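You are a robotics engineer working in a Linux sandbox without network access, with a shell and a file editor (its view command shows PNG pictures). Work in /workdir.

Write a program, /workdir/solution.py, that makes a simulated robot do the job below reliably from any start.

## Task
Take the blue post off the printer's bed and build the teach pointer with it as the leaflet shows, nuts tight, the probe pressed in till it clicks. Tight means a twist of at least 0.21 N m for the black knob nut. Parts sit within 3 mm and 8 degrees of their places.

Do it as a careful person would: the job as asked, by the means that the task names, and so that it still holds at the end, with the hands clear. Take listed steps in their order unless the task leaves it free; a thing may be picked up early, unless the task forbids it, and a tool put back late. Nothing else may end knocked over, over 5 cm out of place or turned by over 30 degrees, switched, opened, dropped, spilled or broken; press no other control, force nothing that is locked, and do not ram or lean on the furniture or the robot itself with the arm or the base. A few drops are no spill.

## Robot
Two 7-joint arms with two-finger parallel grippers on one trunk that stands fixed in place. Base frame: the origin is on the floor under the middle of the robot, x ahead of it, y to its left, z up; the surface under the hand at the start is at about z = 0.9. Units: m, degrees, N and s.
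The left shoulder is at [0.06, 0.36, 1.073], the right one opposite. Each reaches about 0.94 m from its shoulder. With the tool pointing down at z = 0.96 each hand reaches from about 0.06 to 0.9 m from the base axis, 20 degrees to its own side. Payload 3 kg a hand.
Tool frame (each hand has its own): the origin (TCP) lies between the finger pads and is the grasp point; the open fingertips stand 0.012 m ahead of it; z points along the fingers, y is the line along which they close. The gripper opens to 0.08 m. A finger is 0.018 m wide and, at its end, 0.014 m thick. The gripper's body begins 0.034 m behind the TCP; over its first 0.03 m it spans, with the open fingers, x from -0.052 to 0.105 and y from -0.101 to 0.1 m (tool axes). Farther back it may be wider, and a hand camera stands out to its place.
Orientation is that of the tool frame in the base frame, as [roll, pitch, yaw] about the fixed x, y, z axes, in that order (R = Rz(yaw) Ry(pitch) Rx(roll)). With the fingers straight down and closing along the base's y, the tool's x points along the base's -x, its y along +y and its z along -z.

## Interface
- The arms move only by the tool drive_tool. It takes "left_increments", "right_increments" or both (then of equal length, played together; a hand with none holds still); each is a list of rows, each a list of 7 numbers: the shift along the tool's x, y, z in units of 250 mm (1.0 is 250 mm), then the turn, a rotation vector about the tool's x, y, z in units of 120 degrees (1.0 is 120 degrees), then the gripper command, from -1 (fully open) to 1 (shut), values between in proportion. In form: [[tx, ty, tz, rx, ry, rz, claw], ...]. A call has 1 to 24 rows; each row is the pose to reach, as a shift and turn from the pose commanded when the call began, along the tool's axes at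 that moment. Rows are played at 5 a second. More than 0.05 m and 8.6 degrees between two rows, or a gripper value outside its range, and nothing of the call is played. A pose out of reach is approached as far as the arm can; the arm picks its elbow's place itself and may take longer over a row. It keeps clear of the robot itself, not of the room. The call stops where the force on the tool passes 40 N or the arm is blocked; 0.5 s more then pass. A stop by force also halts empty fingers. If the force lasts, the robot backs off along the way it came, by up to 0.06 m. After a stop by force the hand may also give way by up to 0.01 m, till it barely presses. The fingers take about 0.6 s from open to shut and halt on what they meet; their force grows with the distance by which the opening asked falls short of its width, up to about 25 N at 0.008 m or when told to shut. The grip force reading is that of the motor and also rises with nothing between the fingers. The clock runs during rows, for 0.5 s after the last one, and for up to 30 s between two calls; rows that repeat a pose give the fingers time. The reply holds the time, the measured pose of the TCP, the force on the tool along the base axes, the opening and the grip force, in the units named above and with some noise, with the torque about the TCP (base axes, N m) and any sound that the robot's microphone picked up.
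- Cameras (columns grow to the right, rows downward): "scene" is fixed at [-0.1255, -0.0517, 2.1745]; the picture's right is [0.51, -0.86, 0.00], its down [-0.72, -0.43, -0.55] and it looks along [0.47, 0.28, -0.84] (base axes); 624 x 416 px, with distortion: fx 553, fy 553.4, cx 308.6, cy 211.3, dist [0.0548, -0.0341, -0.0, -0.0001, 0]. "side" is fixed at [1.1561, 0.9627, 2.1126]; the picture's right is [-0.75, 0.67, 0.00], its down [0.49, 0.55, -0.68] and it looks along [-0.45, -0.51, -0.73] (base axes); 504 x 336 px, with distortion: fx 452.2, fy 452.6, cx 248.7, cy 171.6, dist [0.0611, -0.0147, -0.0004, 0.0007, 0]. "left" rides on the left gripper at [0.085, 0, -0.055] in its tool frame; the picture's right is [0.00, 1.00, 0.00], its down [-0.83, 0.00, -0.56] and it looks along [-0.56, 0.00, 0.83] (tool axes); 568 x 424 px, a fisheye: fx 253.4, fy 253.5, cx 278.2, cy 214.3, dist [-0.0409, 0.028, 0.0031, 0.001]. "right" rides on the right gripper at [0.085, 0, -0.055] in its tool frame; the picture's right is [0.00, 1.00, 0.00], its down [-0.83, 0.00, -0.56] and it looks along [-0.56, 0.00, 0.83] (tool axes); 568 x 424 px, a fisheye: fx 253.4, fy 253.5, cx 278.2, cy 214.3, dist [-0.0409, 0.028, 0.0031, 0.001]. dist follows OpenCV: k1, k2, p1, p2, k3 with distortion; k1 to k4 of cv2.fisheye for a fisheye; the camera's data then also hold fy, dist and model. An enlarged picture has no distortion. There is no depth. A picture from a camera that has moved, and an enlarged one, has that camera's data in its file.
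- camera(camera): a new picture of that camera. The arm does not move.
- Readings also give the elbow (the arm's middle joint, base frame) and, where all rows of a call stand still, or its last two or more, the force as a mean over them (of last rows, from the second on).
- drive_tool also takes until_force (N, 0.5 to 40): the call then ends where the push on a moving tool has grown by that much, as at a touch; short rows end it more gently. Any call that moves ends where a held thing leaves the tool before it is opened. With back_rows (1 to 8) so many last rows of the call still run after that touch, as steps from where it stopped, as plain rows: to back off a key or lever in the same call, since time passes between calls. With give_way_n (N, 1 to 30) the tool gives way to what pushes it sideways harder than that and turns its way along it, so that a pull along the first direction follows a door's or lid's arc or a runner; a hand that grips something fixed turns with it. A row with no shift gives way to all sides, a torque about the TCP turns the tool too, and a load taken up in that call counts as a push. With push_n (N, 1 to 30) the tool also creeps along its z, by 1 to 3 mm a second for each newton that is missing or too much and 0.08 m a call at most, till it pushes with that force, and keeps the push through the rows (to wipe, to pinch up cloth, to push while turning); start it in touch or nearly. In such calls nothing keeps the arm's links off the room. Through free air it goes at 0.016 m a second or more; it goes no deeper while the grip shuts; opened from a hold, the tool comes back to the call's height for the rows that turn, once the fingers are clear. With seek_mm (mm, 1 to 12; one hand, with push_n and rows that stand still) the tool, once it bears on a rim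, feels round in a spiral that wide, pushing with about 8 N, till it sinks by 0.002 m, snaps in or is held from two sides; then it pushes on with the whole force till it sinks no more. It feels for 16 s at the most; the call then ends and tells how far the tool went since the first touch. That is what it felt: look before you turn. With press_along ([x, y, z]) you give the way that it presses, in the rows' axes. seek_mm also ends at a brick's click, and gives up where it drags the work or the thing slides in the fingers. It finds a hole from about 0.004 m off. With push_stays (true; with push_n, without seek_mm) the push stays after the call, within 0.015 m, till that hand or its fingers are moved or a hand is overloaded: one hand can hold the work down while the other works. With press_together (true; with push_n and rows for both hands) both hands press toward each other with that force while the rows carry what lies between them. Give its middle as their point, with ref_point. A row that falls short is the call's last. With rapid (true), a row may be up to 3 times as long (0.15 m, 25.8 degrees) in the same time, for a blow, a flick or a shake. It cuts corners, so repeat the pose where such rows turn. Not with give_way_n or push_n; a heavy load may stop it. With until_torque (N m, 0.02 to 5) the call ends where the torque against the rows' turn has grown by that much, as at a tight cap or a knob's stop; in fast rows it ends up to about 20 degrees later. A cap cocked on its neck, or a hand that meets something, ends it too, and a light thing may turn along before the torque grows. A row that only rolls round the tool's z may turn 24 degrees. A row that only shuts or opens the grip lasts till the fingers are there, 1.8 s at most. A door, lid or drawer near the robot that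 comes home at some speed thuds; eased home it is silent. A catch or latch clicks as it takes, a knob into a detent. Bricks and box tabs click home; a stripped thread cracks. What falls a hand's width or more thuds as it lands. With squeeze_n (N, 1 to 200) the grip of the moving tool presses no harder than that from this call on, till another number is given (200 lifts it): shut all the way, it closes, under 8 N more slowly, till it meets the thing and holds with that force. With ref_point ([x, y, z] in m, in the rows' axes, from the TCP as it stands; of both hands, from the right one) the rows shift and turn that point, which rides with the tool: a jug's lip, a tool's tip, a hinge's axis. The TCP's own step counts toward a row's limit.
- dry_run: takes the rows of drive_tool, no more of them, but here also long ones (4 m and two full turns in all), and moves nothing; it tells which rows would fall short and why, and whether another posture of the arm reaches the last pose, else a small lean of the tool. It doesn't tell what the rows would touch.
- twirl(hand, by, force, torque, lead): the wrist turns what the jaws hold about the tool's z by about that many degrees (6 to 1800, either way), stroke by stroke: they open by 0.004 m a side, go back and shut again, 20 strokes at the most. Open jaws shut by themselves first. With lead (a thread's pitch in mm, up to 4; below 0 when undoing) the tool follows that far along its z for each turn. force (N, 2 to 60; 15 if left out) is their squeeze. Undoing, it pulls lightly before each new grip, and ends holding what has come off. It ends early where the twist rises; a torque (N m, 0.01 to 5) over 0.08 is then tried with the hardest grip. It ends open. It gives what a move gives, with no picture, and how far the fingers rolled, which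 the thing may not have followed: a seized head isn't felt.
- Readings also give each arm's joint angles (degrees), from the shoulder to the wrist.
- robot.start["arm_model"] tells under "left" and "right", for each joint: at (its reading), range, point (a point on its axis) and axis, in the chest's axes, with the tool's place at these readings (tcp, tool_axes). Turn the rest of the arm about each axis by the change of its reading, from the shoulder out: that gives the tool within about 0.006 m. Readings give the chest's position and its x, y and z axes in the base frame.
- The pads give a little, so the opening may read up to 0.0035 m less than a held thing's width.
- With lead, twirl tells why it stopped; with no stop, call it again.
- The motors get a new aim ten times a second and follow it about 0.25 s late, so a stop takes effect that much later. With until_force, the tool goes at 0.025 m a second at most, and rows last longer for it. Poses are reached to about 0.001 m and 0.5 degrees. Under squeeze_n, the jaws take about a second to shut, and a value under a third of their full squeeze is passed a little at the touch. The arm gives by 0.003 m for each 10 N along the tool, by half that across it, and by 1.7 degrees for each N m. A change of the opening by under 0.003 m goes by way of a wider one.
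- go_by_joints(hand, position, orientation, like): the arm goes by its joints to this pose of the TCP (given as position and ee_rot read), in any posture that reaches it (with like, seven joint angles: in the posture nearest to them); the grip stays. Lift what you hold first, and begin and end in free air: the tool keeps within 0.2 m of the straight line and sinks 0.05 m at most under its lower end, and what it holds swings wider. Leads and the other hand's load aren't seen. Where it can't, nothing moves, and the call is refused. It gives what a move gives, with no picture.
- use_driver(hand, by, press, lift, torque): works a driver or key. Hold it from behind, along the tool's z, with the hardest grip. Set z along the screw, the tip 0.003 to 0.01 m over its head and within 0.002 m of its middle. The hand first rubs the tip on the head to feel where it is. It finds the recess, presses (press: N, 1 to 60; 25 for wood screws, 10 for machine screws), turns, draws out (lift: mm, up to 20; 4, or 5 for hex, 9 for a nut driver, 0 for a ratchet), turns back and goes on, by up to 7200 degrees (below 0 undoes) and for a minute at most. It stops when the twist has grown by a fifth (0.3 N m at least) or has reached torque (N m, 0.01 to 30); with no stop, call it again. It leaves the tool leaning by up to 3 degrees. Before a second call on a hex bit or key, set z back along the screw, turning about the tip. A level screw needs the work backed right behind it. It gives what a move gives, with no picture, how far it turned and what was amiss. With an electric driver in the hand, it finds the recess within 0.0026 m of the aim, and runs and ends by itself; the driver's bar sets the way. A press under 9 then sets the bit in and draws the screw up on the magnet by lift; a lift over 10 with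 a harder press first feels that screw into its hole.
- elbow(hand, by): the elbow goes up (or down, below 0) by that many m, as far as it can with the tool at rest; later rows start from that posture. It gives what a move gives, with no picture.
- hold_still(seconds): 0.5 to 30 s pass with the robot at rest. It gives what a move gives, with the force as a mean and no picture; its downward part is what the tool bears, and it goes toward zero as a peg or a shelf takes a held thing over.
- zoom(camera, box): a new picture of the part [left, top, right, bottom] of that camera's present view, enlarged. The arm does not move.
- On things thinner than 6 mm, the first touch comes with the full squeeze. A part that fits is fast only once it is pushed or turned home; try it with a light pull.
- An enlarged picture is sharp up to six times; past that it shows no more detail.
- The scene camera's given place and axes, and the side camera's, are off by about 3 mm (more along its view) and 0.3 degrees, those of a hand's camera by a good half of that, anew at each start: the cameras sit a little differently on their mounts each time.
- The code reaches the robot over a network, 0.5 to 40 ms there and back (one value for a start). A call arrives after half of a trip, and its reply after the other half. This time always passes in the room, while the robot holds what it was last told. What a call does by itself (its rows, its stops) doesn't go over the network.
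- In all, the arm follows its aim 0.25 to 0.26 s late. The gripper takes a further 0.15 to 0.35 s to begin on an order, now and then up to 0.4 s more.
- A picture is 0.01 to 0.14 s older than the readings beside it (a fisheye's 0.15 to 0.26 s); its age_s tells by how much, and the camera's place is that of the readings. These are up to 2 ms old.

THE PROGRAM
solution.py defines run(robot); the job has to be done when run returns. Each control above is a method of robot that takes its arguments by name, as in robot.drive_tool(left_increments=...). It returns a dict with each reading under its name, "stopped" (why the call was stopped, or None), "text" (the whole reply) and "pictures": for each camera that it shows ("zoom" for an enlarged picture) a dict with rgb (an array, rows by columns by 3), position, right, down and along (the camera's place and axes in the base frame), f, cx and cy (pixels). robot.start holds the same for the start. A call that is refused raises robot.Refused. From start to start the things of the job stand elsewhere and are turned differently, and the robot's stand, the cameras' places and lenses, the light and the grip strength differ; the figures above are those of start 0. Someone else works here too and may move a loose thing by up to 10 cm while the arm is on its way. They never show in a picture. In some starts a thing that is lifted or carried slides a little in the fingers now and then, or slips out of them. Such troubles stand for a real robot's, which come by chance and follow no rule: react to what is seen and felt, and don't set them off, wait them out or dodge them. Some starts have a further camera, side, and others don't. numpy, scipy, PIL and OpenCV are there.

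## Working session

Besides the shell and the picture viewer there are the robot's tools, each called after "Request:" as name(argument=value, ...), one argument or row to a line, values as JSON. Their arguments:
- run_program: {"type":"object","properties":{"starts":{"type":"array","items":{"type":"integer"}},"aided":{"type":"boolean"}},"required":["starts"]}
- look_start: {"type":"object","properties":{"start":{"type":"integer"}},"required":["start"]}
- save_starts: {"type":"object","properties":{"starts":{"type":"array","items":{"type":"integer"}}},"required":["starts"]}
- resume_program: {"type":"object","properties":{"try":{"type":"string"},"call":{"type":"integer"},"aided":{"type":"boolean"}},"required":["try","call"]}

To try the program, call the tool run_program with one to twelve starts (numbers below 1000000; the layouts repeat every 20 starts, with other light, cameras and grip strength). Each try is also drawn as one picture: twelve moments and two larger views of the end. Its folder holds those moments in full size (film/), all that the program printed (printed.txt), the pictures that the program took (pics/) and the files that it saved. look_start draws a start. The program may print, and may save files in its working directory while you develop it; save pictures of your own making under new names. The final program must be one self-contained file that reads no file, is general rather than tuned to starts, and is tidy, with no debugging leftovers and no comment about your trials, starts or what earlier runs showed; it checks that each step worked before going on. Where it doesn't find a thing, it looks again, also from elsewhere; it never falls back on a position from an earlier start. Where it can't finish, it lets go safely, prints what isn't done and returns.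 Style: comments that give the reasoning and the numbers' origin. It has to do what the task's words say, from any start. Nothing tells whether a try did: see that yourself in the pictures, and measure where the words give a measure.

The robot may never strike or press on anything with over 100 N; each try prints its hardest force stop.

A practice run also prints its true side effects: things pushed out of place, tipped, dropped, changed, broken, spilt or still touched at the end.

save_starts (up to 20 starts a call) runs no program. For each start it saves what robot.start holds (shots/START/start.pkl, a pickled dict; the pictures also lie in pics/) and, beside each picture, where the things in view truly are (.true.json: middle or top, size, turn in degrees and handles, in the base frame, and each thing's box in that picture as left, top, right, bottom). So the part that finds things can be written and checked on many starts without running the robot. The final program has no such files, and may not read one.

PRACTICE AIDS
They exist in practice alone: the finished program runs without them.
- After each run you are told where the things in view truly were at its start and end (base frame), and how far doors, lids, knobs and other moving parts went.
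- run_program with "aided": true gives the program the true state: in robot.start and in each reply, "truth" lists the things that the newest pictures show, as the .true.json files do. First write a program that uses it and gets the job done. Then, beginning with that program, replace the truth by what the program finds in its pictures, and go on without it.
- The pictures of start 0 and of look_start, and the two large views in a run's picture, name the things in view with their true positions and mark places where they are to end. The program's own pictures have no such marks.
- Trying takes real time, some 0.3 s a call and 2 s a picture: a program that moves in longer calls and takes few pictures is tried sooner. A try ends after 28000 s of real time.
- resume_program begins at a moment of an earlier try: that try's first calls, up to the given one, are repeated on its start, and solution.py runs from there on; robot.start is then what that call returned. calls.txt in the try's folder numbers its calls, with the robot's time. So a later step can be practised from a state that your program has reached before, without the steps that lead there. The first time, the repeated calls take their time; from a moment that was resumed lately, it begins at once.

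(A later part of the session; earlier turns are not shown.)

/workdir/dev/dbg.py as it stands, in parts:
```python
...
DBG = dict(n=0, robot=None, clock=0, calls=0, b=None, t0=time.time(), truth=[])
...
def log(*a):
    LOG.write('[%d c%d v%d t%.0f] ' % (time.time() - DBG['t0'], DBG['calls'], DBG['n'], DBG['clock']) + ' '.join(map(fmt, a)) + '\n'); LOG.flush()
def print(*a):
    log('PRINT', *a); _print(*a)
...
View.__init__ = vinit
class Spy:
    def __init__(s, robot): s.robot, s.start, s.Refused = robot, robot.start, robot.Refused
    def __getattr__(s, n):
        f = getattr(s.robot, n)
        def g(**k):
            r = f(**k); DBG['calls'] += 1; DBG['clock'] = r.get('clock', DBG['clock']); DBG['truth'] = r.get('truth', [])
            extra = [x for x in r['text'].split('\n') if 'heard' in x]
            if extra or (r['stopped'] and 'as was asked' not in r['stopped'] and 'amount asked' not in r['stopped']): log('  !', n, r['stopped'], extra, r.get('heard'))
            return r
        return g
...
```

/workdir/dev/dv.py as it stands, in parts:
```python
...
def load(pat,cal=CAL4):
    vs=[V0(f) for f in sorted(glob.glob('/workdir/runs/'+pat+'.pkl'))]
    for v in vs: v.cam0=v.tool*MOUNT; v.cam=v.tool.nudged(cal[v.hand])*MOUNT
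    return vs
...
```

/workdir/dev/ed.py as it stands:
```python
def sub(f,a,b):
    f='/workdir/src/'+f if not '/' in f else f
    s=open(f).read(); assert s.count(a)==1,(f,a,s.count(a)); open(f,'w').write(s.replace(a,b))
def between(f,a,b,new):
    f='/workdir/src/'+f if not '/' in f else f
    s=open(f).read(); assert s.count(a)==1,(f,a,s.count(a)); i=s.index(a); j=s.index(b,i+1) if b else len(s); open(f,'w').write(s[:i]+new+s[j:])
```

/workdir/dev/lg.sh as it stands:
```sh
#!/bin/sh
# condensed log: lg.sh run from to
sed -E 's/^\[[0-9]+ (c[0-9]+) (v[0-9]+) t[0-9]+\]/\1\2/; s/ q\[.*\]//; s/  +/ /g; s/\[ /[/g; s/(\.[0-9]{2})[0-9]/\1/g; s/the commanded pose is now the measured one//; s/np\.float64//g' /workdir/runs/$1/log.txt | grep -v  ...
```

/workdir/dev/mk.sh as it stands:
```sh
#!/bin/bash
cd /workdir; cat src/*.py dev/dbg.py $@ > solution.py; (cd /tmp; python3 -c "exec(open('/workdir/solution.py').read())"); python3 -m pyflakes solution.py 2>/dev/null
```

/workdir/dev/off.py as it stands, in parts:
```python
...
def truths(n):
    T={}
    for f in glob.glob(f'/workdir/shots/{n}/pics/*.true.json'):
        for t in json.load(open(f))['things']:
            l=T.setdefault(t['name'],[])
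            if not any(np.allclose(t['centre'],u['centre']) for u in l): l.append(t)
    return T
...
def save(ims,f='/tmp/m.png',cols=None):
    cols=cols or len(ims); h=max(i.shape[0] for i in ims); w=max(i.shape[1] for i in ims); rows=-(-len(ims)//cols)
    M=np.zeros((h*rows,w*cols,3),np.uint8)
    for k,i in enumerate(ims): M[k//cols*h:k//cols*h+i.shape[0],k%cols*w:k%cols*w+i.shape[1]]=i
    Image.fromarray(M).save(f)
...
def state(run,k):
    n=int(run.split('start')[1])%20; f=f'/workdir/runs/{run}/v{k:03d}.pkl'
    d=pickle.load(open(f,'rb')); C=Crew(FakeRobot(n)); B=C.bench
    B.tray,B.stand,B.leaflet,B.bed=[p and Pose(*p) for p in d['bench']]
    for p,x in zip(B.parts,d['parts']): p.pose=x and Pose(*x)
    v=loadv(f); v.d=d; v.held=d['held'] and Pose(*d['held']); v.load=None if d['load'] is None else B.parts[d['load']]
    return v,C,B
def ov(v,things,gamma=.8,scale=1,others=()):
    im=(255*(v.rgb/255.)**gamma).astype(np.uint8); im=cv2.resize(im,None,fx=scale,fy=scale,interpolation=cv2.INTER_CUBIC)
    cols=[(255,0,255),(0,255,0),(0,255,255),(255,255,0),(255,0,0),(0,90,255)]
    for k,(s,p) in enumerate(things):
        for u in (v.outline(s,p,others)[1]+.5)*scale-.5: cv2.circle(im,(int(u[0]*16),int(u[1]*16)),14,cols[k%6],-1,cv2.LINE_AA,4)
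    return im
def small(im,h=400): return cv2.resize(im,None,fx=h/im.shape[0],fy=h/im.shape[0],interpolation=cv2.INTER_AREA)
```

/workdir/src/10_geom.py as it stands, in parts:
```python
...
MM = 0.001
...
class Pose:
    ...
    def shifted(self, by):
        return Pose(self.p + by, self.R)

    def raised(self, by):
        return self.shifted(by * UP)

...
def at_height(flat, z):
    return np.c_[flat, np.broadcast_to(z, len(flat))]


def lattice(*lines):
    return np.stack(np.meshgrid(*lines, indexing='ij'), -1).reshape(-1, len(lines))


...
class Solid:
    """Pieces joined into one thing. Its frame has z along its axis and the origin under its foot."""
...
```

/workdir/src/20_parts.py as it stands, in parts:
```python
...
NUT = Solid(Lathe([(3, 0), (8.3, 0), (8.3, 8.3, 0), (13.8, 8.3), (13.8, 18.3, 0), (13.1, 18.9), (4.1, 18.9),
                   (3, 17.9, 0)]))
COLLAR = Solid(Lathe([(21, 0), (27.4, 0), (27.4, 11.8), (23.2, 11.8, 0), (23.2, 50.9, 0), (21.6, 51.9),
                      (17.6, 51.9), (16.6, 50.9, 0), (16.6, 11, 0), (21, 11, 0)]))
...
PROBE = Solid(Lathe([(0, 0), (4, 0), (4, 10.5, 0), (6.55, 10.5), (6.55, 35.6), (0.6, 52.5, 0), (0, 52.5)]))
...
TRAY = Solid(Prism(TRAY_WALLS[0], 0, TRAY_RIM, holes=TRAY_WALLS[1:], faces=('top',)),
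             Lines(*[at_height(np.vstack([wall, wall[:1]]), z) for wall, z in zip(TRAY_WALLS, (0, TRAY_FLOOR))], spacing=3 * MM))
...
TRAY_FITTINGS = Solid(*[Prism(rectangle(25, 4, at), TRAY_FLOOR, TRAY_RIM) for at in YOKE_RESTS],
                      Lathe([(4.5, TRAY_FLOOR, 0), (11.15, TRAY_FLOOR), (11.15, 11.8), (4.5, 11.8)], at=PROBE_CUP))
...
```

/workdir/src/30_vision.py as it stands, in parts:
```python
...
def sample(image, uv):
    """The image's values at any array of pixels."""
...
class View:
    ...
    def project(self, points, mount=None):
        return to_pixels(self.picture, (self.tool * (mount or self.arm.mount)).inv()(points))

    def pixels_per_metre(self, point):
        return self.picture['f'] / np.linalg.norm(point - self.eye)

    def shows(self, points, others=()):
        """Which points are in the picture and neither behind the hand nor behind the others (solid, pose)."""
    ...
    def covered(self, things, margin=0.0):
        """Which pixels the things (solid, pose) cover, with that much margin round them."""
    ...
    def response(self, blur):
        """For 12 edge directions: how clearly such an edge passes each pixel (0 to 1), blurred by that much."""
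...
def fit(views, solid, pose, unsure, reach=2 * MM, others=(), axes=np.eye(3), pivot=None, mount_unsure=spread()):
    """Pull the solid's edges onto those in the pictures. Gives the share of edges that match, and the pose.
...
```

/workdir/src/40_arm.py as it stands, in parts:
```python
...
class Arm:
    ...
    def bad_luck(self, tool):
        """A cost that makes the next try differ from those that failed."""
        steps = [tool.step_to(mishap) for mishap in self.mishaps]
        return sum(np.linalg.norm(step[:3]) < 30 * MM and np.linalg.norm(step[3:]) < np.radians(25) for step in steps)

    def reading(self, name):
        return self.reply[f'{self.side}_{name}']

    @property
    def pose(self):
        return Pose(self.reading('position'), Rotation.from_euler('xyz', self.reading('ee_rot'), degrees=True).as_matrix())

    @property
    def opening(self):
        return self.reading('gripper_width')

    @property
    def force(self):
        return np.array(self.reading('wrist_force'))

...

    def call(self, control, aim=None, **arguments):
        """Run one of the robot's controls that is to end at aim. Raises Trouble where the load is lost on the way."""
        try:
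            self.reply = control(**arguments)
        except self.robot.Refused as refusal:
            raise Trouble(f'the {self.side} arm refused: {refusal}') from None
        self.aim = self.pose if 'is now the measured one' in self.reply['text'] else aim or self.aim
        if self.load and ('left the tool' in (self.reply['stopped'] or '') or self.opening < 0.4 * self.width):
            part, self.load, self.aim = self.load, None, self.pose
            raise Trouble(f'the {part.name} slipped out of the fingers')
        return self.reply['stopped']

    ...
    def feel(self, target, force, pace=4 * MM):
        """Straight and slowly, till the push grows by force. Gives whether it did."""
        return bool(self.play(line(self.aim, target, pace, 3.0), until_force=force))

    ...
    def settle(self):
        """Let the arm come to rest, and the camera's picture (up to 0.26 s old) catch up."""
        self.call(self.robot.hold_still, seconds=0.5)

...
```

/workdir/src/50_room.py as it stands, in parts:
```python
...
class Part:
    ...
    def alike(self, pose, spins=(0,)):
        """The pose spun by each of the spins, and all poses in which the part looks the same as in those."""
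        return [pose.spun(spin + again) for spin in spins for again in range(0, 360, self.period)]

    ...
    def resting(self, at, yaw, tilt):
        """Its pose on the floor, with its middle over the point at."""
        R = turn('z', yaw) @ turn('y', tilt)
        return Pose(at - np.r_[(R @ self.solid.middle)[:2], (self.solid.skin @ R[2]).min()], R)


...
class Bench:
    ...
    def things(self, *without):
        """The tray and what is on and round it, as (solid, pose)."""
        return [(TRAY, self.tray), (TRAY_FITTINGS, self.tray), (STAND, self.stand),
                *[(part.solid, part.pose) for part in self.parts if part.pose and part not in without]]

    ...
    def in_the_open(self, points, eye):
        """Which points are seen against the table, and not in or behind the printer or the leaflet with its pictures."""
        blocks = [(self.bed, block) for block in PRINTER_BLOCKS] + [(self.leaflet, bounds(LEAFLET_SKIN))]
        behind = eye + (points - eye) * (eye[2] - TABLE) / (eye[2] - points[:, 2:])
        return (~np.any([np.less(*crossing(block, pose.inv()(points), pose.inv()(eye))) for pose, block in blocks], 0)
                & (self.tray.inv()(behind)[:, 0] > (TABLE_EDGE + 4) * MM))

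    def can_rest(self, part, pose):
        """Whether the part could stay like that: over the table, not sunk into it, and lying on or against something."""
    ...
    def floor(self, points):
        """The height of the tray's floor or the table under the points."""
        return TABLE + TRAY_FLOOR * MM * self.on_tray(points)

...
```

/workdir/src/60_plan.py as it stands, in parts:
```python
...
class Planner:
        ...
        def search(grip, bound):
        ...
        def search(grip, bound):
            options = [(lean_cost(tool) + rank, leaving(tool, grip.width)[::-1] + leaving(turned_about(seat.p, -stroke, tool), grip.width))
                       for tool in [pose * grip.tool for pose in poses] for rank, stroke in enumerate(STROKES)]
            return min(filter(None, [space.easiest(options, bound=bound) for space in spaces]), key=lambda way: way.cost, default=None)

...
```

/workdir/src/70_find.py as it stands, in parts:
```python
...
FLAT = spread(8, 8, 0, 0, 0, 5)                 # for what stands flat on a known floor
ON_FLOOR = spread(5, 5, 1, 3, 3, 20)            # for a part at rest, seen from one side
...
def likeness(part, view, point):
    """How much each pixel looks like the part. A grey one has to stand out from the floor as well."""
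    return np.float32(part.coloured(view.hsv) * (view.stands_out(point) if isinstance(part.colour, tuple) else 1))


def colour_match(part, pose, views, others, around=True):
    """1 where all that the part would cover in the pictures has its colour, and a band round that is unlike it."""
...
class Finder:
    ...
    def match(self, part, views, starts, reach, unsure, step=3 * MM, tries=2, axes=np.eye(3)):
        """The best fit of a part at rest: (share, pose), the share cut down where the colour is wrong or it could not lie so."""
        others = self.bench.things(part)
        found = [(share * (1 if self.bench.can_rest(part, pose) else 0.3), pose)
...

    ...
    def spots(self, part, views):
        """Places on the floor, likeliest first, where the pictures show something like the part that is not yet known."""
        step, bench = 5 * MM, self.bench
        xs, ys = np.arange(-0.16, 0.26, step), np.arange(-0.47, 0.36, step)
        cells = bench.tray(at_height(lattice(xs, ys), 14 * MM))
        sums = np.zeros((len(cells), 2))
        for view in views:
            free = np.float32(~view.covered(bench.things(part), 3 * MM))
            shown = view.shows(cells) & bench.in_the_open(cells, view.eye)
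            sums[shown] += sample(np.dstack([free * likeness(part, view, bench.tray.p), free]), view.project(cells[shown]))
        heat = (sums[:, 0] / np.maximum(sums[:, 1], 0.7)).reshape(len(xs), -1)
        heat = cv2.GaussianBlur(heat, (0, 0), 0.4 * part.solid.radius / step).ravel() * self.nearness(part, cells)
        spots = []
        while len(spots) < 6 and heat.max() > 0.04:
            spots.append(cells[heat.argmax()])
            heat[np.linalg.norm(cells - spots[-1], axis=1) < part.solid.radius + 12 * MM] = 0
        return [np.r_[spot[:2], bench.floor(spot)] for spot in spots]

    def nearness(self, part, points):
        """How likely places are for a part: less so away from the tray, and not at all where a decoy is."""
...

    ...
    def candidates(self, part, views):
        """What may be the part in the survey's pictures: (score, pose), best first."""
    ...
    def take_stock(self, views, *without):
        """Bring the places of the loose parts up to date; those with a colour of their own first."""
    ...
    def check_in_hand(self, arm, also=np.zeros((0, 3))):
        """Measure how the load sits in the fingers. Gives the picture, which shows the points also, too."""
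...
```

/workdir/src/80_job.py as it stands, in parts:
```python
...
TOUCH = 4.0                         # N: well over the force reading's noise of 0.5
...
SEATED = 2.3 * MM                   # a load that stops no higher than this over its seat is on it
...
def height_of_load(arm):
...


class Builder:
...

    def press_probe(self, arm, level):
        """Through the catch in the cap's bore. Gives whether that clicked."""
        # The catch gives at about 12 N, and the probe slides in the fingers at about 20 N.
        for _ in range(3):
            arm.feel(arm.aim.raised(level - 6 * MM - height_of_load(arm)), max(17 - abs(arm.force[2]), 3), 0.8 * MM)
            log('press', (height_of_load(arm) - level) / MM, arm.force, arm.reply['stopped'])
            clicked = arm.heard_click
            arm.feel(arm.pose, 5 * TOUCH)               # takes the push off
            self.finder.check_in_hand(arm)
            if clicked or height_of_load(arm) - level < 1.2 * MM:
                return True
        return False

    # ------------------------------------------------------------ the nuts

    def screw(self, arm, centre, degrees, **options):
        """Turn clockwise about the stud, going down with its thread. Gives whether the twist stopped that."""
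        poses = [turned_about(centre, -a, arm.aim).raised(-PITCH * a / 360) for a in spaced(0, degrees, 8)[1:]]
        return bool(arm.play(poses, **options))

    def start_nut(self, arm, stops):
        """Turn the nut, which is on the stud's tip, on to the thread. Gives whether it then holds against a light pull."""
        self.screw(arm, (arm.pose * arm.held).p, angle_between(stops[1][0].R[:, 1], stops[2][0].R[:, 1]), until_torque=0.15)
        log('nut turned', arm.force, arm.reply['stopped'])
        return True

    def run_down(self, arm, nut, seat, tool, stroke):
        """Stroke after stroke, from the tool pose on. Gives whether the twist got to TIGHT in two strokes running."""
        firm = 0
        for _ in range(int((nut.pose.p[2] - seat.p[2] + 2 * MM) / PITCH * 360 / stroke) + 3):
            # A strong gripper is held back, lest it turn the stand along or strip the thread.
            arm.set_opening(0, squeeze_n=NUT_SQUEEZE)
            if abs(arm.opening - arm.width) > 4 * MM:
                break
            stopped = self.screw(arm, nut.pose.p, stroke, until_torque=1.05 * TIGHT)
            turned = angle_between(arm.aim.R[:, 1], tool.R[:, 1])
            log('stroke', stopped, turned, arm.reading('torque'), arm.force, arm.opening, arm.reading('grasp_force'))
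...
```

```bash
cd /workdir; sh dev/lg.sh 034_start1
```

```text
c8v2 stand 0.62 (-3.2 3.2 0.0 y-1.4 t0.0)
c11v3 seated knob nut 0.64 (1.4 58.1 77.9 y-1.4 t0.2)
c11v3 pick collar True l c1.7 (56 -126 51) yaw135 lean-0
c22v4 hover collar 0.62 (55.9 -125.8 0.0 y0.0 t0.0) [-0.45 -0.27 0. ]
c29v5 in hand collar 0.69 (55.7 -125.6 18.4 y0.1 t0.3) [-0.67 -0.1 -0.51 -0.04 -0.33 0.09]
c29v5 put collar True l c1.2 (1 -0 155) yaw163 lean0
c34v6 in hand collar 0.66 (-0.6 0.1 180.0 y28.7 t1.2) [-0.69 0.39 -5.86 0.67 1.05 -0.01]
c34v6 seat 0.66 (-0.1 0.0 38.0 y-119.9 t0.0)
c37v7 in hand collar 0.68 (0.3 -0.1 185.0 y28.7 t0.4) [-0.02 -0.02 0.03 0.01 0.06 -0. ]
c37v7 seat 0.72 (-0.0 -0.1 38.0 y-119.9 t0.0)
c40v7 lowered collar -0.16 [-0.9 0.2 -1. ]
c44v8 seated collar 0.72 (-0.0 0.2 77.9 y28.7 t0.0)
c44v8 pick cap True r c1.7 (-53 110 17) yaw75 lean-20
c53v9 hover cap 0.91 (-52.8 108.4 0.0 y0.0 t0.0) [0.37 -0.16 0. ]
c60v10 in hand cap 0.90 (-53.1 107.4 14.6 y-0.0 t0.5) [0.14 0.24 0.06 0.44 -0.27 0. ]
c60v10 put cap True r c0.9 (2 2 169) yaw43 lean-21
c65v11 in hand cap 0.84 (-1.5 -0.7 185.4 y-31.5 t0.3) [-0.41 -1.07 -0.43 -0.15 0.2 -0.01]
c65v11 seat 0.53 (-0.1 0.0 38.0 y-119.9 t0.0)
c67v11 lowered cap 0.03 [0.3 0.1 -0.6]
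c71v12 seated cap 0.91 (-0.2 0.6 151.8 y-31.5 t0.4)
c71v12 pick probe True l c0.6 (33 -207 32) yaw-150 lean-0
c82v13 hover probe 0.88 (32.5 -206.5 0.0 y0.1 t0.0) [0.01 0.23 0. ]
c89v14 in hand probe 0.78 (31.2 -207.5 15.7 y0.1 t0.4) [-0.22 -0.36 0.34 -0.14 0.39 0.02]
c89v14 put probe True l c0.3 (0 1 214) yaw-106 lean-0
c94v15 in hand probe 0.64 (-0.5 -1.2 199.2 y43.5 t0.6) [-1.26 -0.62 -1.39 0.41 0.28 0.03]
c94v15 seat 0.58 (0.2 0.7 152.0 y-31.5 t0.0)
c96v15 lowered probe 5.34 [0.5 0. 0.6]
c97v15 ! drive_tool None ['heard: snap'] snap
c97v15 press -1.54 [-1.8 -0.3 8.1] None
c100v16 in hand probe 0.77 (-0.5 -2.8 178.5 y43.4 t0.9) [-2.89 -1.43 -1.28 -0.05 0.78 -0.02]
c104v17 seated probe 0.90 (0.0 0.4 180.6 y43.4 t0.2)
c104v17 pick guard True l c1.3 (-71 -143 26) yaw-0 lean-0
c110v18 hover guard 0.91 (-71.4 -142.6 0.0 y-0.0 t0.0) [-0.75 0.26 0. ]
c117v19 in hand guard 0.95 (-68.3 -143.4 12.7 y0.1 t0.5) [2.11 0.33 -0.82 0.02 -0.45 0.09]
c117v19 put guard True l c1.1 (-3 -1 219) yaw13 lean-0
c122v20 in hand guard 0.86 (-0.6 0.1 243.1 y13.6 t0.3) [-0.15 -0.14 0.17 -0.31 -0.16 -0. ]
c122v20 seat 0.80 (-0.3 1.0 181.0 y43.4 t0.0)
c125v20 lowered guard -0.66 [0.9 0.4 0.2]
c129v21 seated guard 0.88 (-0.7 0.8 190.0 y13.6 t0.8)
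c139v23 stand 0.66 (0.0 -0.3 0.0 y-1.5 t0.0)
c142v24 seated guard 0.55 (-0.8 0.5 190.7 y13.5 t0.1)
c144v24 END ['pin adapter', 'blue post', 'yoke', 'knob nut', 'knob nut', 'collar', 'cap', 'probe', 'guard']
```

View /workdir/runs/034_start1/film.png

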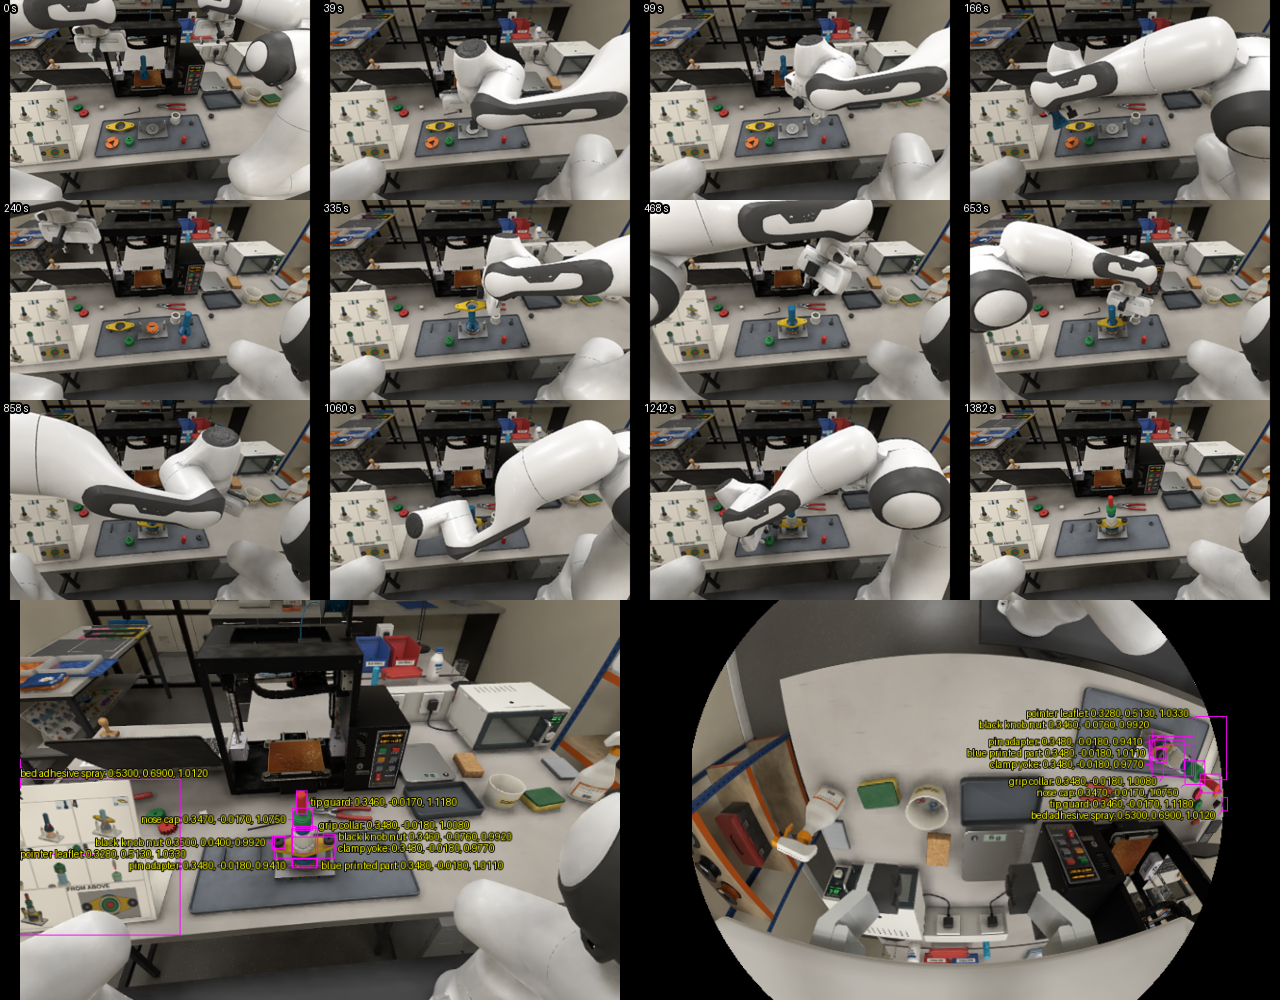

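```bash
cd /workdir; export OMP_NUM_THREADS=1; df -h /workdir | tail -1; du -sh runs/030_start1 runs; cat > /tmp/e4.py <<'EOF'
exec(open('/workdir/dev/ed.py').read())
between('40_arm.py', "    @property\n    def heard_click", "    def call(", "")
between('80_job.py', "    def press_probe(self", "    # ------------------------------------------------------------ the nuts", '''    def press_probe(self, arm, level):
        """Through the catch in the cap's bore. Gives whether that clicked, or else the probe is seen to be home."""
        # The catch gives at about 12 N, and the probe slides in the fingers at about 20 N.
        for _ in range(3):
            arm.feel(arm.aim.raised(level - 6 * MM - height_of_load(arm)), max(17 - abs(arm.force[2]), 3), 0.8 * MM)
            log('press', (height_of_load(arm) - level) / MM, arm.force, arm.reply['stopped'])
            heard = str(arm.reply.get('heard'))
            arm.feel(arm.pose, 5 * TOUCH)               # takes the push off
            if 'snap' in heard or 'click' in heard:
                return True
            self.finder.check_in_hand(arm)
        return height_of_load(arm) - level < SEATED

''')
sub('80_job.py', """        log('nut turned', arm.force, arm.reply['stopped'])
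        return True
""", """        log('nut turned', arm.force, arm.reply['stopped'])
        turned = arm.aim
        arm.feel(turned.raised(3 * MM), 3, MM) if not arm.load.tries else None
        if arm.load.tries: return True
        arm.settle()
        log('pull', (arm.pose.p - turned.p) / MM, (arm.aim.p - turned.p) / MM, arm.force)
        holds = arm.force[2] < -1.5
        if holds:
            arm.feel(turned, TOUCH)
        else:
            arm.load.tries = 1
        return holds
""")
sub('dev/dbg.py', "            r = f(**k);", "            if time.time() - DBG['t0'] > LIMIT: raise RuntimeError('out of real time')\n            r = f(**k);")
sub('dev/dbg.py', "class Spy:", "LIMIT = 6000\nclass Spy:")
EOF
python3 /tmp/e4.py; cat > /tmp/t4.py <<'EOF'
exec(open('/workdir/dev/off.py').read())
run='030_start13'
v,C,B=state(run,15); vs=[state(run,k)[0] for k in range(8,16)]; F=Finder(C)
def f(x): return '(%.1f %.1f %.1f y%.1f t%.1f)'%(*((x.p-B.stand.p)*1000),x.yaw,x.tilt)
print([ (t['name'],np.round((np.array(t['centre'])-B.stand.p)*1000),t['tilt']) for k in range(8,16) for t in state(run,k)[0].d['truth'] if 'collar' in t['name']][:1])
p=B.parts[5]
for s in F.spots(p,vs): print(np.round((s-B.stand.p)*1000))
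for sc,ps in F.candidates(p,vs): print(sc,f(ps))
pose=p.resting(B.stand.p+np.array([-24,-297,-4])*MM,0,0)
print(B.can_rest(p,pose),B.floor(pose.p), F.match(p,vs,[pose],6*MM,ON_FLOOR)[0], colour_match(p,pose,vs,B.things(p)))
save([small(ov(v,[(COLLAR,pose)]),400) for v in vs[4:]],cols=2)
EOF
python3 /tmp/t4.py
```

```text
/dev/vda        252G  3.1G   79G   4% /
244M	runs/030_start1
1.4G	runs
[('grip collar', array([ -25., -296.,   22.]), 0)]
[-125. -175.   -4.]
[-125.  -20.   -4.]
[-125.  175.   -4.]
[-125.  -80.   -4.]
[-125.  125.   -4.]
[-125.   30.   -4.]
True 0.9 0.5744047619047619 1
```

View /tmp/m.png

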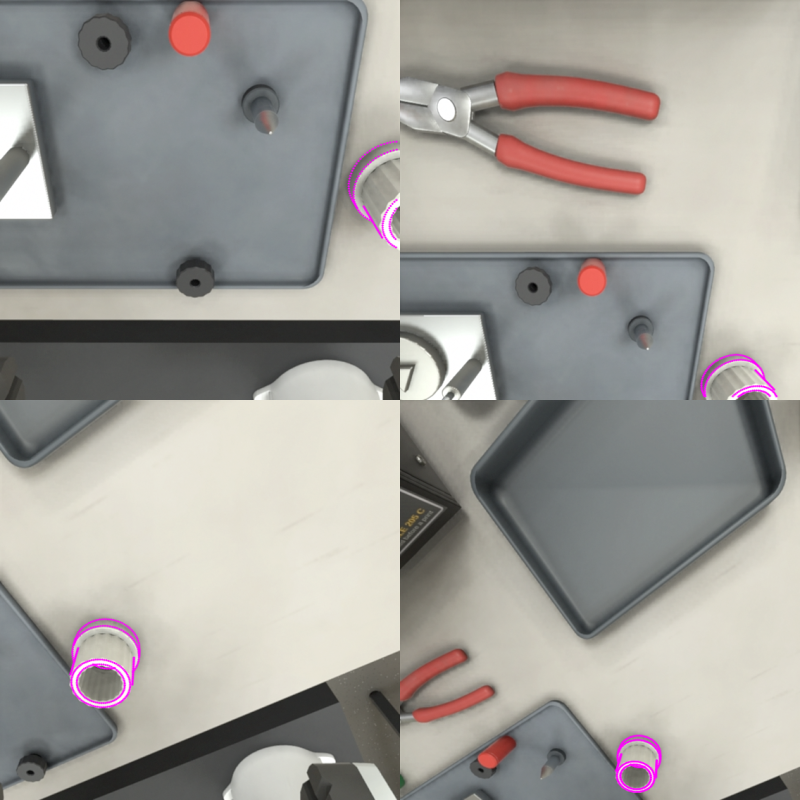

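```bash
cd /workdir; export OMP_NUM_THREADS=1; cat > /tmp/t5.py <<'EOF'
exec(open('/workdir/dev/off.py').read())
NAMES={'knob nut':'black knob nut','collar':'grip collar','probe':'steel probe'}
def spots(self, part, views, mode):
    step, bench = 5 * MM, self.bench
    xs, ys = np.arange(-0.16, 0.26, step), np.arange(-0.47, 0.36, step)
    cells = bench.tray(at_height(lattice(xs, ys), 14 * MM))
    def blur(x): return cv2.GaussianBlur(x.reshape(len(xs), len(ys), -1), (0, 0), 0.4 * part.solid.radius / step).reshape(len(cells), -1)
    sums = np.zeros((len(cells), 2)); rich=np.zeros((len(cells),2))
    for view in views:
        free = np.float32(~view.covered(bench.things(part), 3 * MM))
        shown = view.shows(cells) & bench.in_the_open(cells, view.eye)
        uv=view.project(cells[shown])
        sums[shown] += sample(np.dstack([free * likeness(part, view, bench.tray.p), free]), uv)
        u,v=np.round(uv).astype(int).T
        e=np.zeros((len(cells),12)); e[shown]=view.response(step*view.pixels_per_metre(bench.tray.p))[:,v,u].T*free[v,u,None]
        rich[:,0]+=np.sort(blur(e),1)[:,:6].mean(1); rich[:,1]+=blur(shown*1.0)[:,0]
    like=blur(sums[:, 0] / np.maximum(sums[:, 1], 0.7))[:,0]; r=rich[:,0]/np.maximum(rich[:,1],.5)
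    out=[]
    for heat in (like,r,like*r,like*np.sqrt(r),np.sqrt(like)*r):
        heat=heat*self.nearness(part,cells); sp=[]
        while len(sp) < 12:
            sp.append((cells[heat.argmax()],heat.max()))
            heat[np.linalg.norm(cells - sp[-1][0], axis=1) < part.solid.radius + 12 * MM] = 0
        out.append(sp)
    return out
import re
for run in ['028_start0','028_start11','028_start4','030_start1','030_start10','030_start13','030_start5']:
    n=int(run.split('start')[1]); L=open(f'/workdir/runs/{run}/log.txt').read(); m=re.search(r'v(\d+) t\d+\] tray',L) or re.search(r'v(\d+) t\d+\] stock',L); K=int(m[1])
    v,C,B=state(run,K+1); vs=[state(run,k)[0] for k in range(K-7,K+1)]; F=Finder(C); T=truths(n)
    for p in B.parts:
        if p.name in NAMES and p.solid is not PROBE: p.pose=None
    for p in (B.parts[5],B.parts[3]):
        res=spots(F,p,vs,0)
        for t in T.get(NAMES[p.name],[]):
            c=np.array(t['centre']); row=[]
            for sp in res:
                d=[np.linalg.norm((s-c)[:2]) for s,_ in sp]; k=int(np.argmin(d)); row.append(f'{k}({d[k]*1000:.0f},{sp[k][1]:.2f})' if d[k]<.03 else '-')
            print(run,p.name,np.round((c-B.stand.p)*1000),*row)
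EOF
python3 /tmp/t5.py
```

```text
Traceback (most recent call last):
  File "/tmp/t5.py", line 28, in <module>
    n=int(run.split('start')[1]); L=open(f'/workdir/runs/{run}/log.txt').read(); m=re.search(r'v(\d+) t\d+\] tray',L) or re.search(r'v(\d+) t\d+\] stock',L); K=int(m[1])
                                    ~~~~^^^^^^^^^^^^^^^^^^^^^^^^^^^^^^^^
FileNotFoundError: [Errno 2] No such file or directory: '/workdir/runs/028_start0/log.txt'
```

```bash
cd /workdir; export OMP_NUM_THREADS=1; ls runs/028_start0 runs/029_start1 | head -20; sed -i "s/\['028_start0','028_start11','028_start4',/['029_start1','029_start10',/" /tmp/t5.py; python3 /tmp/t5.py
```

```text
runs/028_start0:
calls.txt
film
film.png
pics
printed.txt
solution.py
v001_first.pkl
v002_fingers.pkl
v003_stand.pkl
v004_survey.pkl
v005_bed.pkl
v006_survey.pkl
v007_wide.pkl
v008_leaflet.pkl
v009_survey.pkl
v010_fingers.pkl
v011_survey.pkl
v012_wide.pkl

029_start1 collar [  54. -124.   26.] 0(19,0.50) 1(10,0.32) 1(9,0.16) 0(14,0.28) 0(9,0.22)
029_start1 knob nut [ -96. -232.    9.] 0(7,0.87) - 6(12,0.15) 1(8,0.35) 8(12,0.17)
029_start1 knob nut [  68. -325.    5.] 1(1,0.83) 0(4,0.42) 0(4,0.39) 0(4,0.56) 0(4,0.40)
029_start10 collar [   3. -320.   22.] - 0(17,0.31) 2(20,0.12) 3(24,0.22) 1(19,0.19)
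029_start10 knob nut [ 108. -159.    5.] 0(3,0.93) 2(6,0.38) 0(3,0.36) 0(3,0.58) 1(3,0.37)
029_start10 knob nut [  -8. -172.    9.] 1(4,0.91) 0(8,0.40) 1(4,0.35) 1(4,0.56) 0(4,0.37)
030_start1 collar [  54. -124.   26.] 0(7,0.55) 0(9,0.39) 0(4,0.20) 0(3,0.33) 0(5,0.28)
030_start1 knob nut [ -96. -232.    9.] 0(15,0.90) 6(12,0.31) 0(12,0.26) 0(12,0.48) 1(12,0.28)
030_start1 knob nut [  68. -325.    5.] 1(3,0.84) 9(8,0.25) 1(3,0.23) 1(3,0.44) 3(3,0.23)
030_start10 collar [   3. -320.   22.] 0(26,0.51) 2(10,0.30) 0(17,0.15) 0(22,0.27) 0(13,0.21)
030_start10 knob nut [ 108. -159.    5.] 1(0,0.87) 3(5,0.36) 1(5,0.32) 1(5,0.53) 1(5,0.34)
030_start10 knob nut [  -8. -172.    9.] 0(3,0.95) 2(5,0.38) 0(3,0.35) 0(3,0.58) 0(5,0.36)
030_start13 collar [ -25. -296.   22.] 4(17,0.49) 1(9,0.29) 0(17,0.14) 0(17,0.26) 0(13,0.20)
030_start13 knob nut [  67. -118.    9.] 1(5,0.81) 8(7,0.28) 1(2,0.22) 1(2,0.42) 1(2,0.24)
030_start13 knob nut [ -94. -166.    9.] 0(9,0.86) 2(9,0.37) 0(9,0.31) 0(9,0.52) 0(9,0.34)
030_start5 collar [  30. -135.   26.] 1(7,0.55) 0(10,0.36) 0(0,0.18) 0(5,0.32) 0(0,0.25)
030_start5 knob nut [  54. -315.    5.] 1(2,0.81) 9(2,0.22) 1(2,0.20) 1(2,0.40) 4(2,0.21)
030_start5 knob nut [ 112. -146.    5.] 0(4,0.87) 5(12,0.33) 0(7,0.26) 0(4,0.46) 0(7,0.29)
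```

```bash
cd /workdir; export OMP_NUM_THREADS=1; cat > /tmp/e5.py <<'EOF'
exec(open('/workdir/dev/ed.py').read())
between('70_find.py', "        sums = np.zeros((len(cells), 2))", "        spots = []", '''        seen, alike, edged = np.zeros((3, len(cells)))

        def blurred(values):
            return cv2.GaussianBlur(values.reshape(len(xs), len(ys), -1), (0, 0), 0.4 * part.solid.radius / step).reshape(values.shape)

        for view in views:
            shown = view.shows(cells) & bench.in_the_open(cells, view.eye)
            u, v = np.round(view.project(cells[shown])).astype(int).T
            free = ~view.covered(bench.things(part), 3 * MM)[v, u]
            seen[shown] += free
            alike[shown] += free * likeness(part, view, bench.tray.p)[v, u]
            edges = np.zeros((len(cells), 12))
            edges[shown] = (free * view.response(step * view.pixels_per_metre(bench.tray.p))[:, v, u]).T
            edged += np.sort(blurred(edges), 1)[:, :6].mean(1)
        heat = blurred(alike / np.maximum(seen, 1)) * self.nearness(part, cells)
        if isinstance(part.colour, tuple):
            # Much is grey. Unlike a strip of table or a shadow, a part has edges in all directions.
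            heat *= np.sqrt(edged / np.maximum(blurred(seen), 0.5))
''')
sub('70_find.py', "while len(spots) < 6 and", "while len(spots) < 7 and")
EOF
python3 /tmp/e5.py; cat > /tmp/t6.py <<'EOF'
exec(open('/workdir/dev/off.py').read())
import re
def log(*a): print('   ',*[('(%.0f %.0f %.0f y%.0f t%.0f)'%(*((x.p-B.stand.p)*1000),x.yaw,x.tilt)) if isinstance(x,Pose) else (round(float(x),2) if isinstance(x,float) else x) for x in a[1:]],end=';')
for run in sys.argv[1:]:
    L=open(f'/workdir/runs/{run}/log.txt').read(); m=re.search(r'v(\d+) t\d+\] tray',L) or re.search(r'v(\d+) t\d+\] stock',L); K=int(m[1])
    v,C,B=state(run,K+1); vs=[state(run,k)[0] for k in range(K-7,K+1)]; F=Finder(C)
    for p in B.parts: p.pose=None
    t=time.time(); print(run); F.take_stock(vs,B.parts[1]); print(time.time()-t)
EOF
python3 /tmp/t6.py 029_start1 029_start10 030_start13 > /tmp/a.txt & python3 /tmp/t6.py 030_start1 030_start10 030_start5 > /tmp/b.txt; wait; cat /tmp/a.txt /tmp/b.txt
```

```text
029_start1
    yoke 0.6 (36 161 9 y0 t0);    pin adapter 0.56 (-50 192 0 y20 t0);    cap 0.47 (-54 109 0 y0 t0);    guard 0.5 (-73 -142 0 y-0 t0);    collar 0.48 (55 -125 0 y-0 t0);    probe 0.34 (31 -207 0 y1 t0);    knob nut 0.34 (-96 -232 0 y0 t0);    knob nut 0.26 (69 -326 -4 y0 t0);83.14303135871887
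029_start10
    yoke 0.62 (36 160 10 y-0 t0);    pin adapter 0.55 (-49 191 0 y19 t0);    cap 0.49 (-54 110 0 y0 t0);    guard 0.46 (-136 -159 -4 y-0 t0);    collar 0.42 (3 -321 -4 y-0 t0);    probe 0.28 (27 -206 0 y-0 t0);    knob nut 0.4 (-8 -172 0 y-0 t0);    knob nut 0.4 (109 -161 -4 y0 t0);113.45085954666138
030_start13
    yoke 0.69 (35 160 10 y0 t1);    pin adapter 0.77 (-70 226 0 y-178 t0);    cap 0.66 (121 27 -4 y0 t0);    guard 0.71 (77 -164 0 y0 t0);    collar 0.55 (-24 -297 -4 y0 t0);    probe 0.48 (30 -205 0 y0 t0);    knob nut 0.64 (67 -118 0 y-0 t0);    knob nut 0.43 (69 180 14 y0 t94);22.750550031661987
030_start1
    yoke 0.67 (35 160 11 y-0 t0);    pin adapter 0.57 (-50 189 -1 y18 t5);    cap 0.62 (-55 110 0 y0 t0);    guard 0.63 (-73 -141 0 y-0 t0);    collar 0.53 (54 -123 0 y0 t0);    probe 0.46 (31 -205 0 y0 t0);    knob nut 0.71 (69 -325 -4 y-0 t0);    knob nut 0.38 (-82 -138 14 y-38 t90);23.841060876846313
030_start10
    yoke 0.66 (35 159 9 y-0 t0);    pin adapter 0.6 (-51 190 0 y19 t0);    cap 0.59 (-56 111 0 y-0 t0);    guard 0.7 (-137 -157 -4 y-0 t0);    collar 0.4 (4 -319 -4 y0 t0);    probe 0.45 (30 -205 0 y0 t0);    knob nut 0.62 (107 -159 -4 y-0 t0);    knob nut 0.46 (-8 -171 0 y-0 t0);23.50755524635315
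030_start5
    yoke 0.59 (35 161 9 y0 t1);    pin adapter 0.75 (-76 203 0 y151 t0);    cap 0.51 (-75 123 0 y0 t0);    guard 0.88 (-99 -10 -4 y-0 t1);    collar 0.58 (30 -135 0 y-0 t0);    probe 0.45 (30 -205 0 y0 t0);    knob nut 0.71 (113 -146 -4 y0 t0);    knob nut 0.76 (55 -315 -4 y-0 t0);19.975948095321655
```

```bash
cd /workdir; export OMP_NUM_THREADS=1; cat > /tmp/t7.py <<'EOF'
exec(open('/workdir/dev/off.py').read())
import re
def f(x): return '(%.1f %.1f %.1f y%.1f t%.1f)'%(*((x.p-B.stand.p)*1000),x.yaw,x.tilt)
ims=[]
for run,at in (('030_start1',(-96,-232)),('030_start13',(-94,-166))):
    K=15; v,C,B=state(run,K+1); vs=[state(run,k)[0] for k in range(K-7,K+1)]; F=Finder(C)
    for p in B.parts: p.pose=None
    F.take_stock(vs,B.parts[1],B.parts[4]); p=B.parts[4]
    print([np.round((s-B.stand.p)*1000) for s in F.spots(p,vs)])
    print([(round(sc,2),f(ps)) for sc,ps in F.candidates(p,vs)])
    pose=p.resting(B.stand.p+np.array([*at,0])*MM,0,0)
    seeing=[v for v in vs if v.shows(pose.p[None]).all()]
    print(B.can_rest(p,pose), F.match(p,seeing,[pose],6*MM,ON_FLOOR)[0], colour_match(p,pose,seeing,B.things(p)),f(B.tray))
    for v in seeing[:3]:
        u,w=v.project(pose.p).astype(int); im=ov(v,[(NUT,pose),(TRAY,B.tray)]); im=np.pad(im,((60,60),(60,60),(0,0)))[w:w+120,u:u+120]; ims.append(cv2.resize(im,None,fx=3,fy=3))
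save(ims,cols=3)
EOF
python3 /tmp/t7.py
```

```text
[array([ -84., -242.,    0.]), array([165., -96.,  -4.]), array([  50., -116.,    0.]), array([ 126., -336.,   -4.]), array([170., 269.,  -4.]), array([175., -31.,  -4.]), array([ -55., -152.,    0.])]
[(np.float64(0.38), '(-81.7 -137.9 14.0 y-37.6 t90.1)'), (np.float64(0.37), '(-95.9 -232.1 -0.3 y-0.0 t0.1)'), (np.float64(0.27), '(178.1 277.8 -3.9 y-0.0 t0.6)'), (np.float64(0.25), '(187.2 273.6 2.4 y172.9 t50.0)'), (np.float64(0.23), '(131.9 -354.1 9.8 y159.3 t90.0)'), (np.float64(0.2), '(138.2 -335.3 -4.0 y0.0 t0.0)'), (np.float64(0.2), '(-100.5 -224.3 6.3 y-53.2 t49.3)')]
True 0.3562903572240394 0.6751231219603984 (-14.9 -1.5 -4.0 y0.1 t0.0)
[array([ -85., -169.,    0.]), array([165., -98.,  -4.]), array([35., 81.,  0.]), array([ 60., 116.,   0.]), array([ 60., 201.,   0.]), array([-15.,  81.,   0.]), array([ 130., -333.,   -4.])]
[(np.float64(0.43), '(68.9 180.3 14.4 y0.2 t93.5)'), (np.float64(0.41), '(68.6 105.0 14.4 y0.0 t93.5)'), (np.float64(0.37), '(-94.3 -166.3 0.4 y0.0 t1.7)'), (np.float64(0.31), '(130.5 -355.1 10.3 y-178.4 t93.3)'), (np.float64(0.23), '(-102.6 -165.4 6.2 y-5.6 t49.5)'), (np.float64(0.17), '(48.3 203.0 0.0 y-0.0 t0.7)'), (np.float64(0.16), '(133.0 -336.5 -4.0 y0.0 t0.4)'), (np.float64(0.16), '(23.9 92.4 6.4 y44.1 t49.7)')]
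True 0.3697982237693941 0.7927675160607166 (-15.0 1.4 -4.0 y0.1 t0.0)
```

View /tmp/m.png

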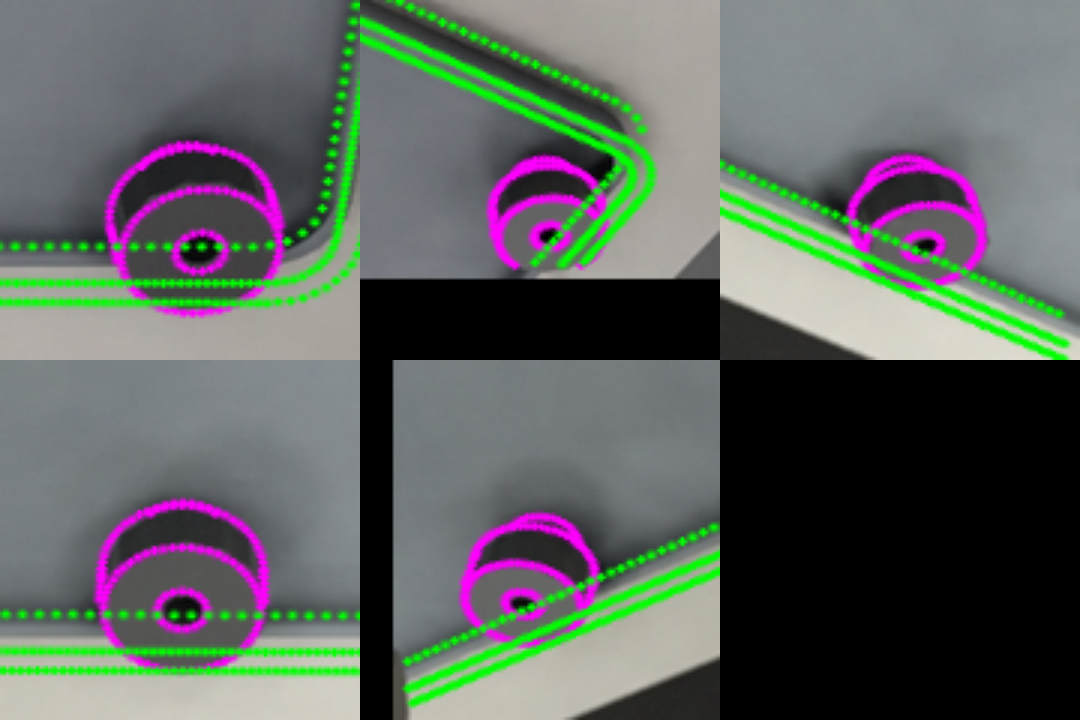

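```bash
cd /workdir; export OMP_NUM_THREADS=1; cat > /tmp/t8.py <<'EOF'
exec(open('/workdir/dev/off.py').read())
def f(x): return '(%.1f %.1f y%.1f)'%(*((x.p-B.stand.p)*1000)[:2],x.yaw)
BOTH=Solid(*TRAY.pieces,*TRAY_FITTINGS.pieces)
for run in ('030_start1','030_start13','030_start10','030_start5'):
    K=15; v,C,B=state(run,K+1); vs=[state(run,k)[0] for k in range(K-7,K+1)]
    for S in (TRAY,BOTH):
        print(run,[(round(s,2),f(p)) for s,p in [fit(vs,S,B.stand.shifted(np.array([x,y,-4])*MM),FLAT,2*MM) for x,y in ((-15,0),(-10,0),(-5,0),(-10,4),(-10,-4))]])
v,C,B=state('030_start13',16); vs=[state('030_start13',k)[0] for k in range(8,16)]
T=B.stand.shifted(np.array([-10,0,-4])*MM)
save([small(ov(v,[(TRAY,T),(TRAY_FITTINGS,T)],gamma=.6),600) for v in (vs[0],vs[4])])
EOF
python3 /tmp/t8.py
```

```text
030_start1 [(0.41, '(-14.9 -1.1 y0.1)'), (0.54, '(-10.4 -1.5 y0.1)'), (0.45, '(-4.1 -1.4 y0.2)'), (0.52, '(-10.4 2.9 y0.1)'), (0.57, '(-10.4 -2.9 y0.1)')]
030_start1 [(0.35, '(-14.9 -1.2 y0.1)'), (0.47, '(-10.4 -0.7 y0.1)'), (0.39, '(-4.1 -1.2 y0.2)'), (0.46, '(-10.4 2.9 y0.1)'), (0.5, '(-10.4 -2.9 y0.1)')]
030_start13 [(0.32, '(-15.0 0.0 y0.1)'), (0.51, '(-10.3 -0.0 y0.1)'), (0.55, '(-4.1 -0.4 y0.0)'), (0.47, '(-10.3 3.4 y0.1)'), (0.51, '(-10.3 -3.3 y0.0)')]
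030_start13 [(0.28, '(-15.0 0.0 y0.1)'), (0.47, '(-10.3 -0.4 y0.1)'), (0.49, '(-4.1 -0.4 y0.0)'), (0.41, '(-10.3 3.4 y0.1)'), (0.44, '(-10.3 -3.2 y0.0)')]
030_start10 [(0.34, '(-15.0 -0.5 y0.0)'), (0.49, '(-9.2 -0.4 y-0.3)'), (0.47, '(-4.8 -0.4 y-0.3)'), (0.49, '(-9.3 3.0 y-0.3)'), (0.54, '(-9.3 -2.7 y-0.3)')]
030_start10 [(0.3, '(-15.9 -0.3 y-0.2)'), (0.44, '(-9.2 -0.4 y-0.3)'), (0.4, '(-4.8 -0.4 y-0.3)'), (0.43, '(-9.2 3.0 y-0.3)'), (0.47, '(-9.2 -2.7 y-0.3)')]
030_start5 [(0.36, '(-15.1 -0.3 y0.2)'), (0.53, '(-10.6 -0.3 y0.1)'), (0.56, '(-4.2 -0.3 y0.0)'), (0.49, '(-10.6 3.4 y0.1)'), (0.51, '(-10.6 -3.3 y0.1)')]
030_start5 [(0.31, '(-15.1 -0.3 y0.2)'), (0.49, '(-10.6 -0.3 y0.1)'), (0.5, '(-4.2 -0.3 y0.0)'), (0.42, '(-10.6 3.3 y0.1)'), (0.44, '(-10.2 -3.3 y0.0)')]
```

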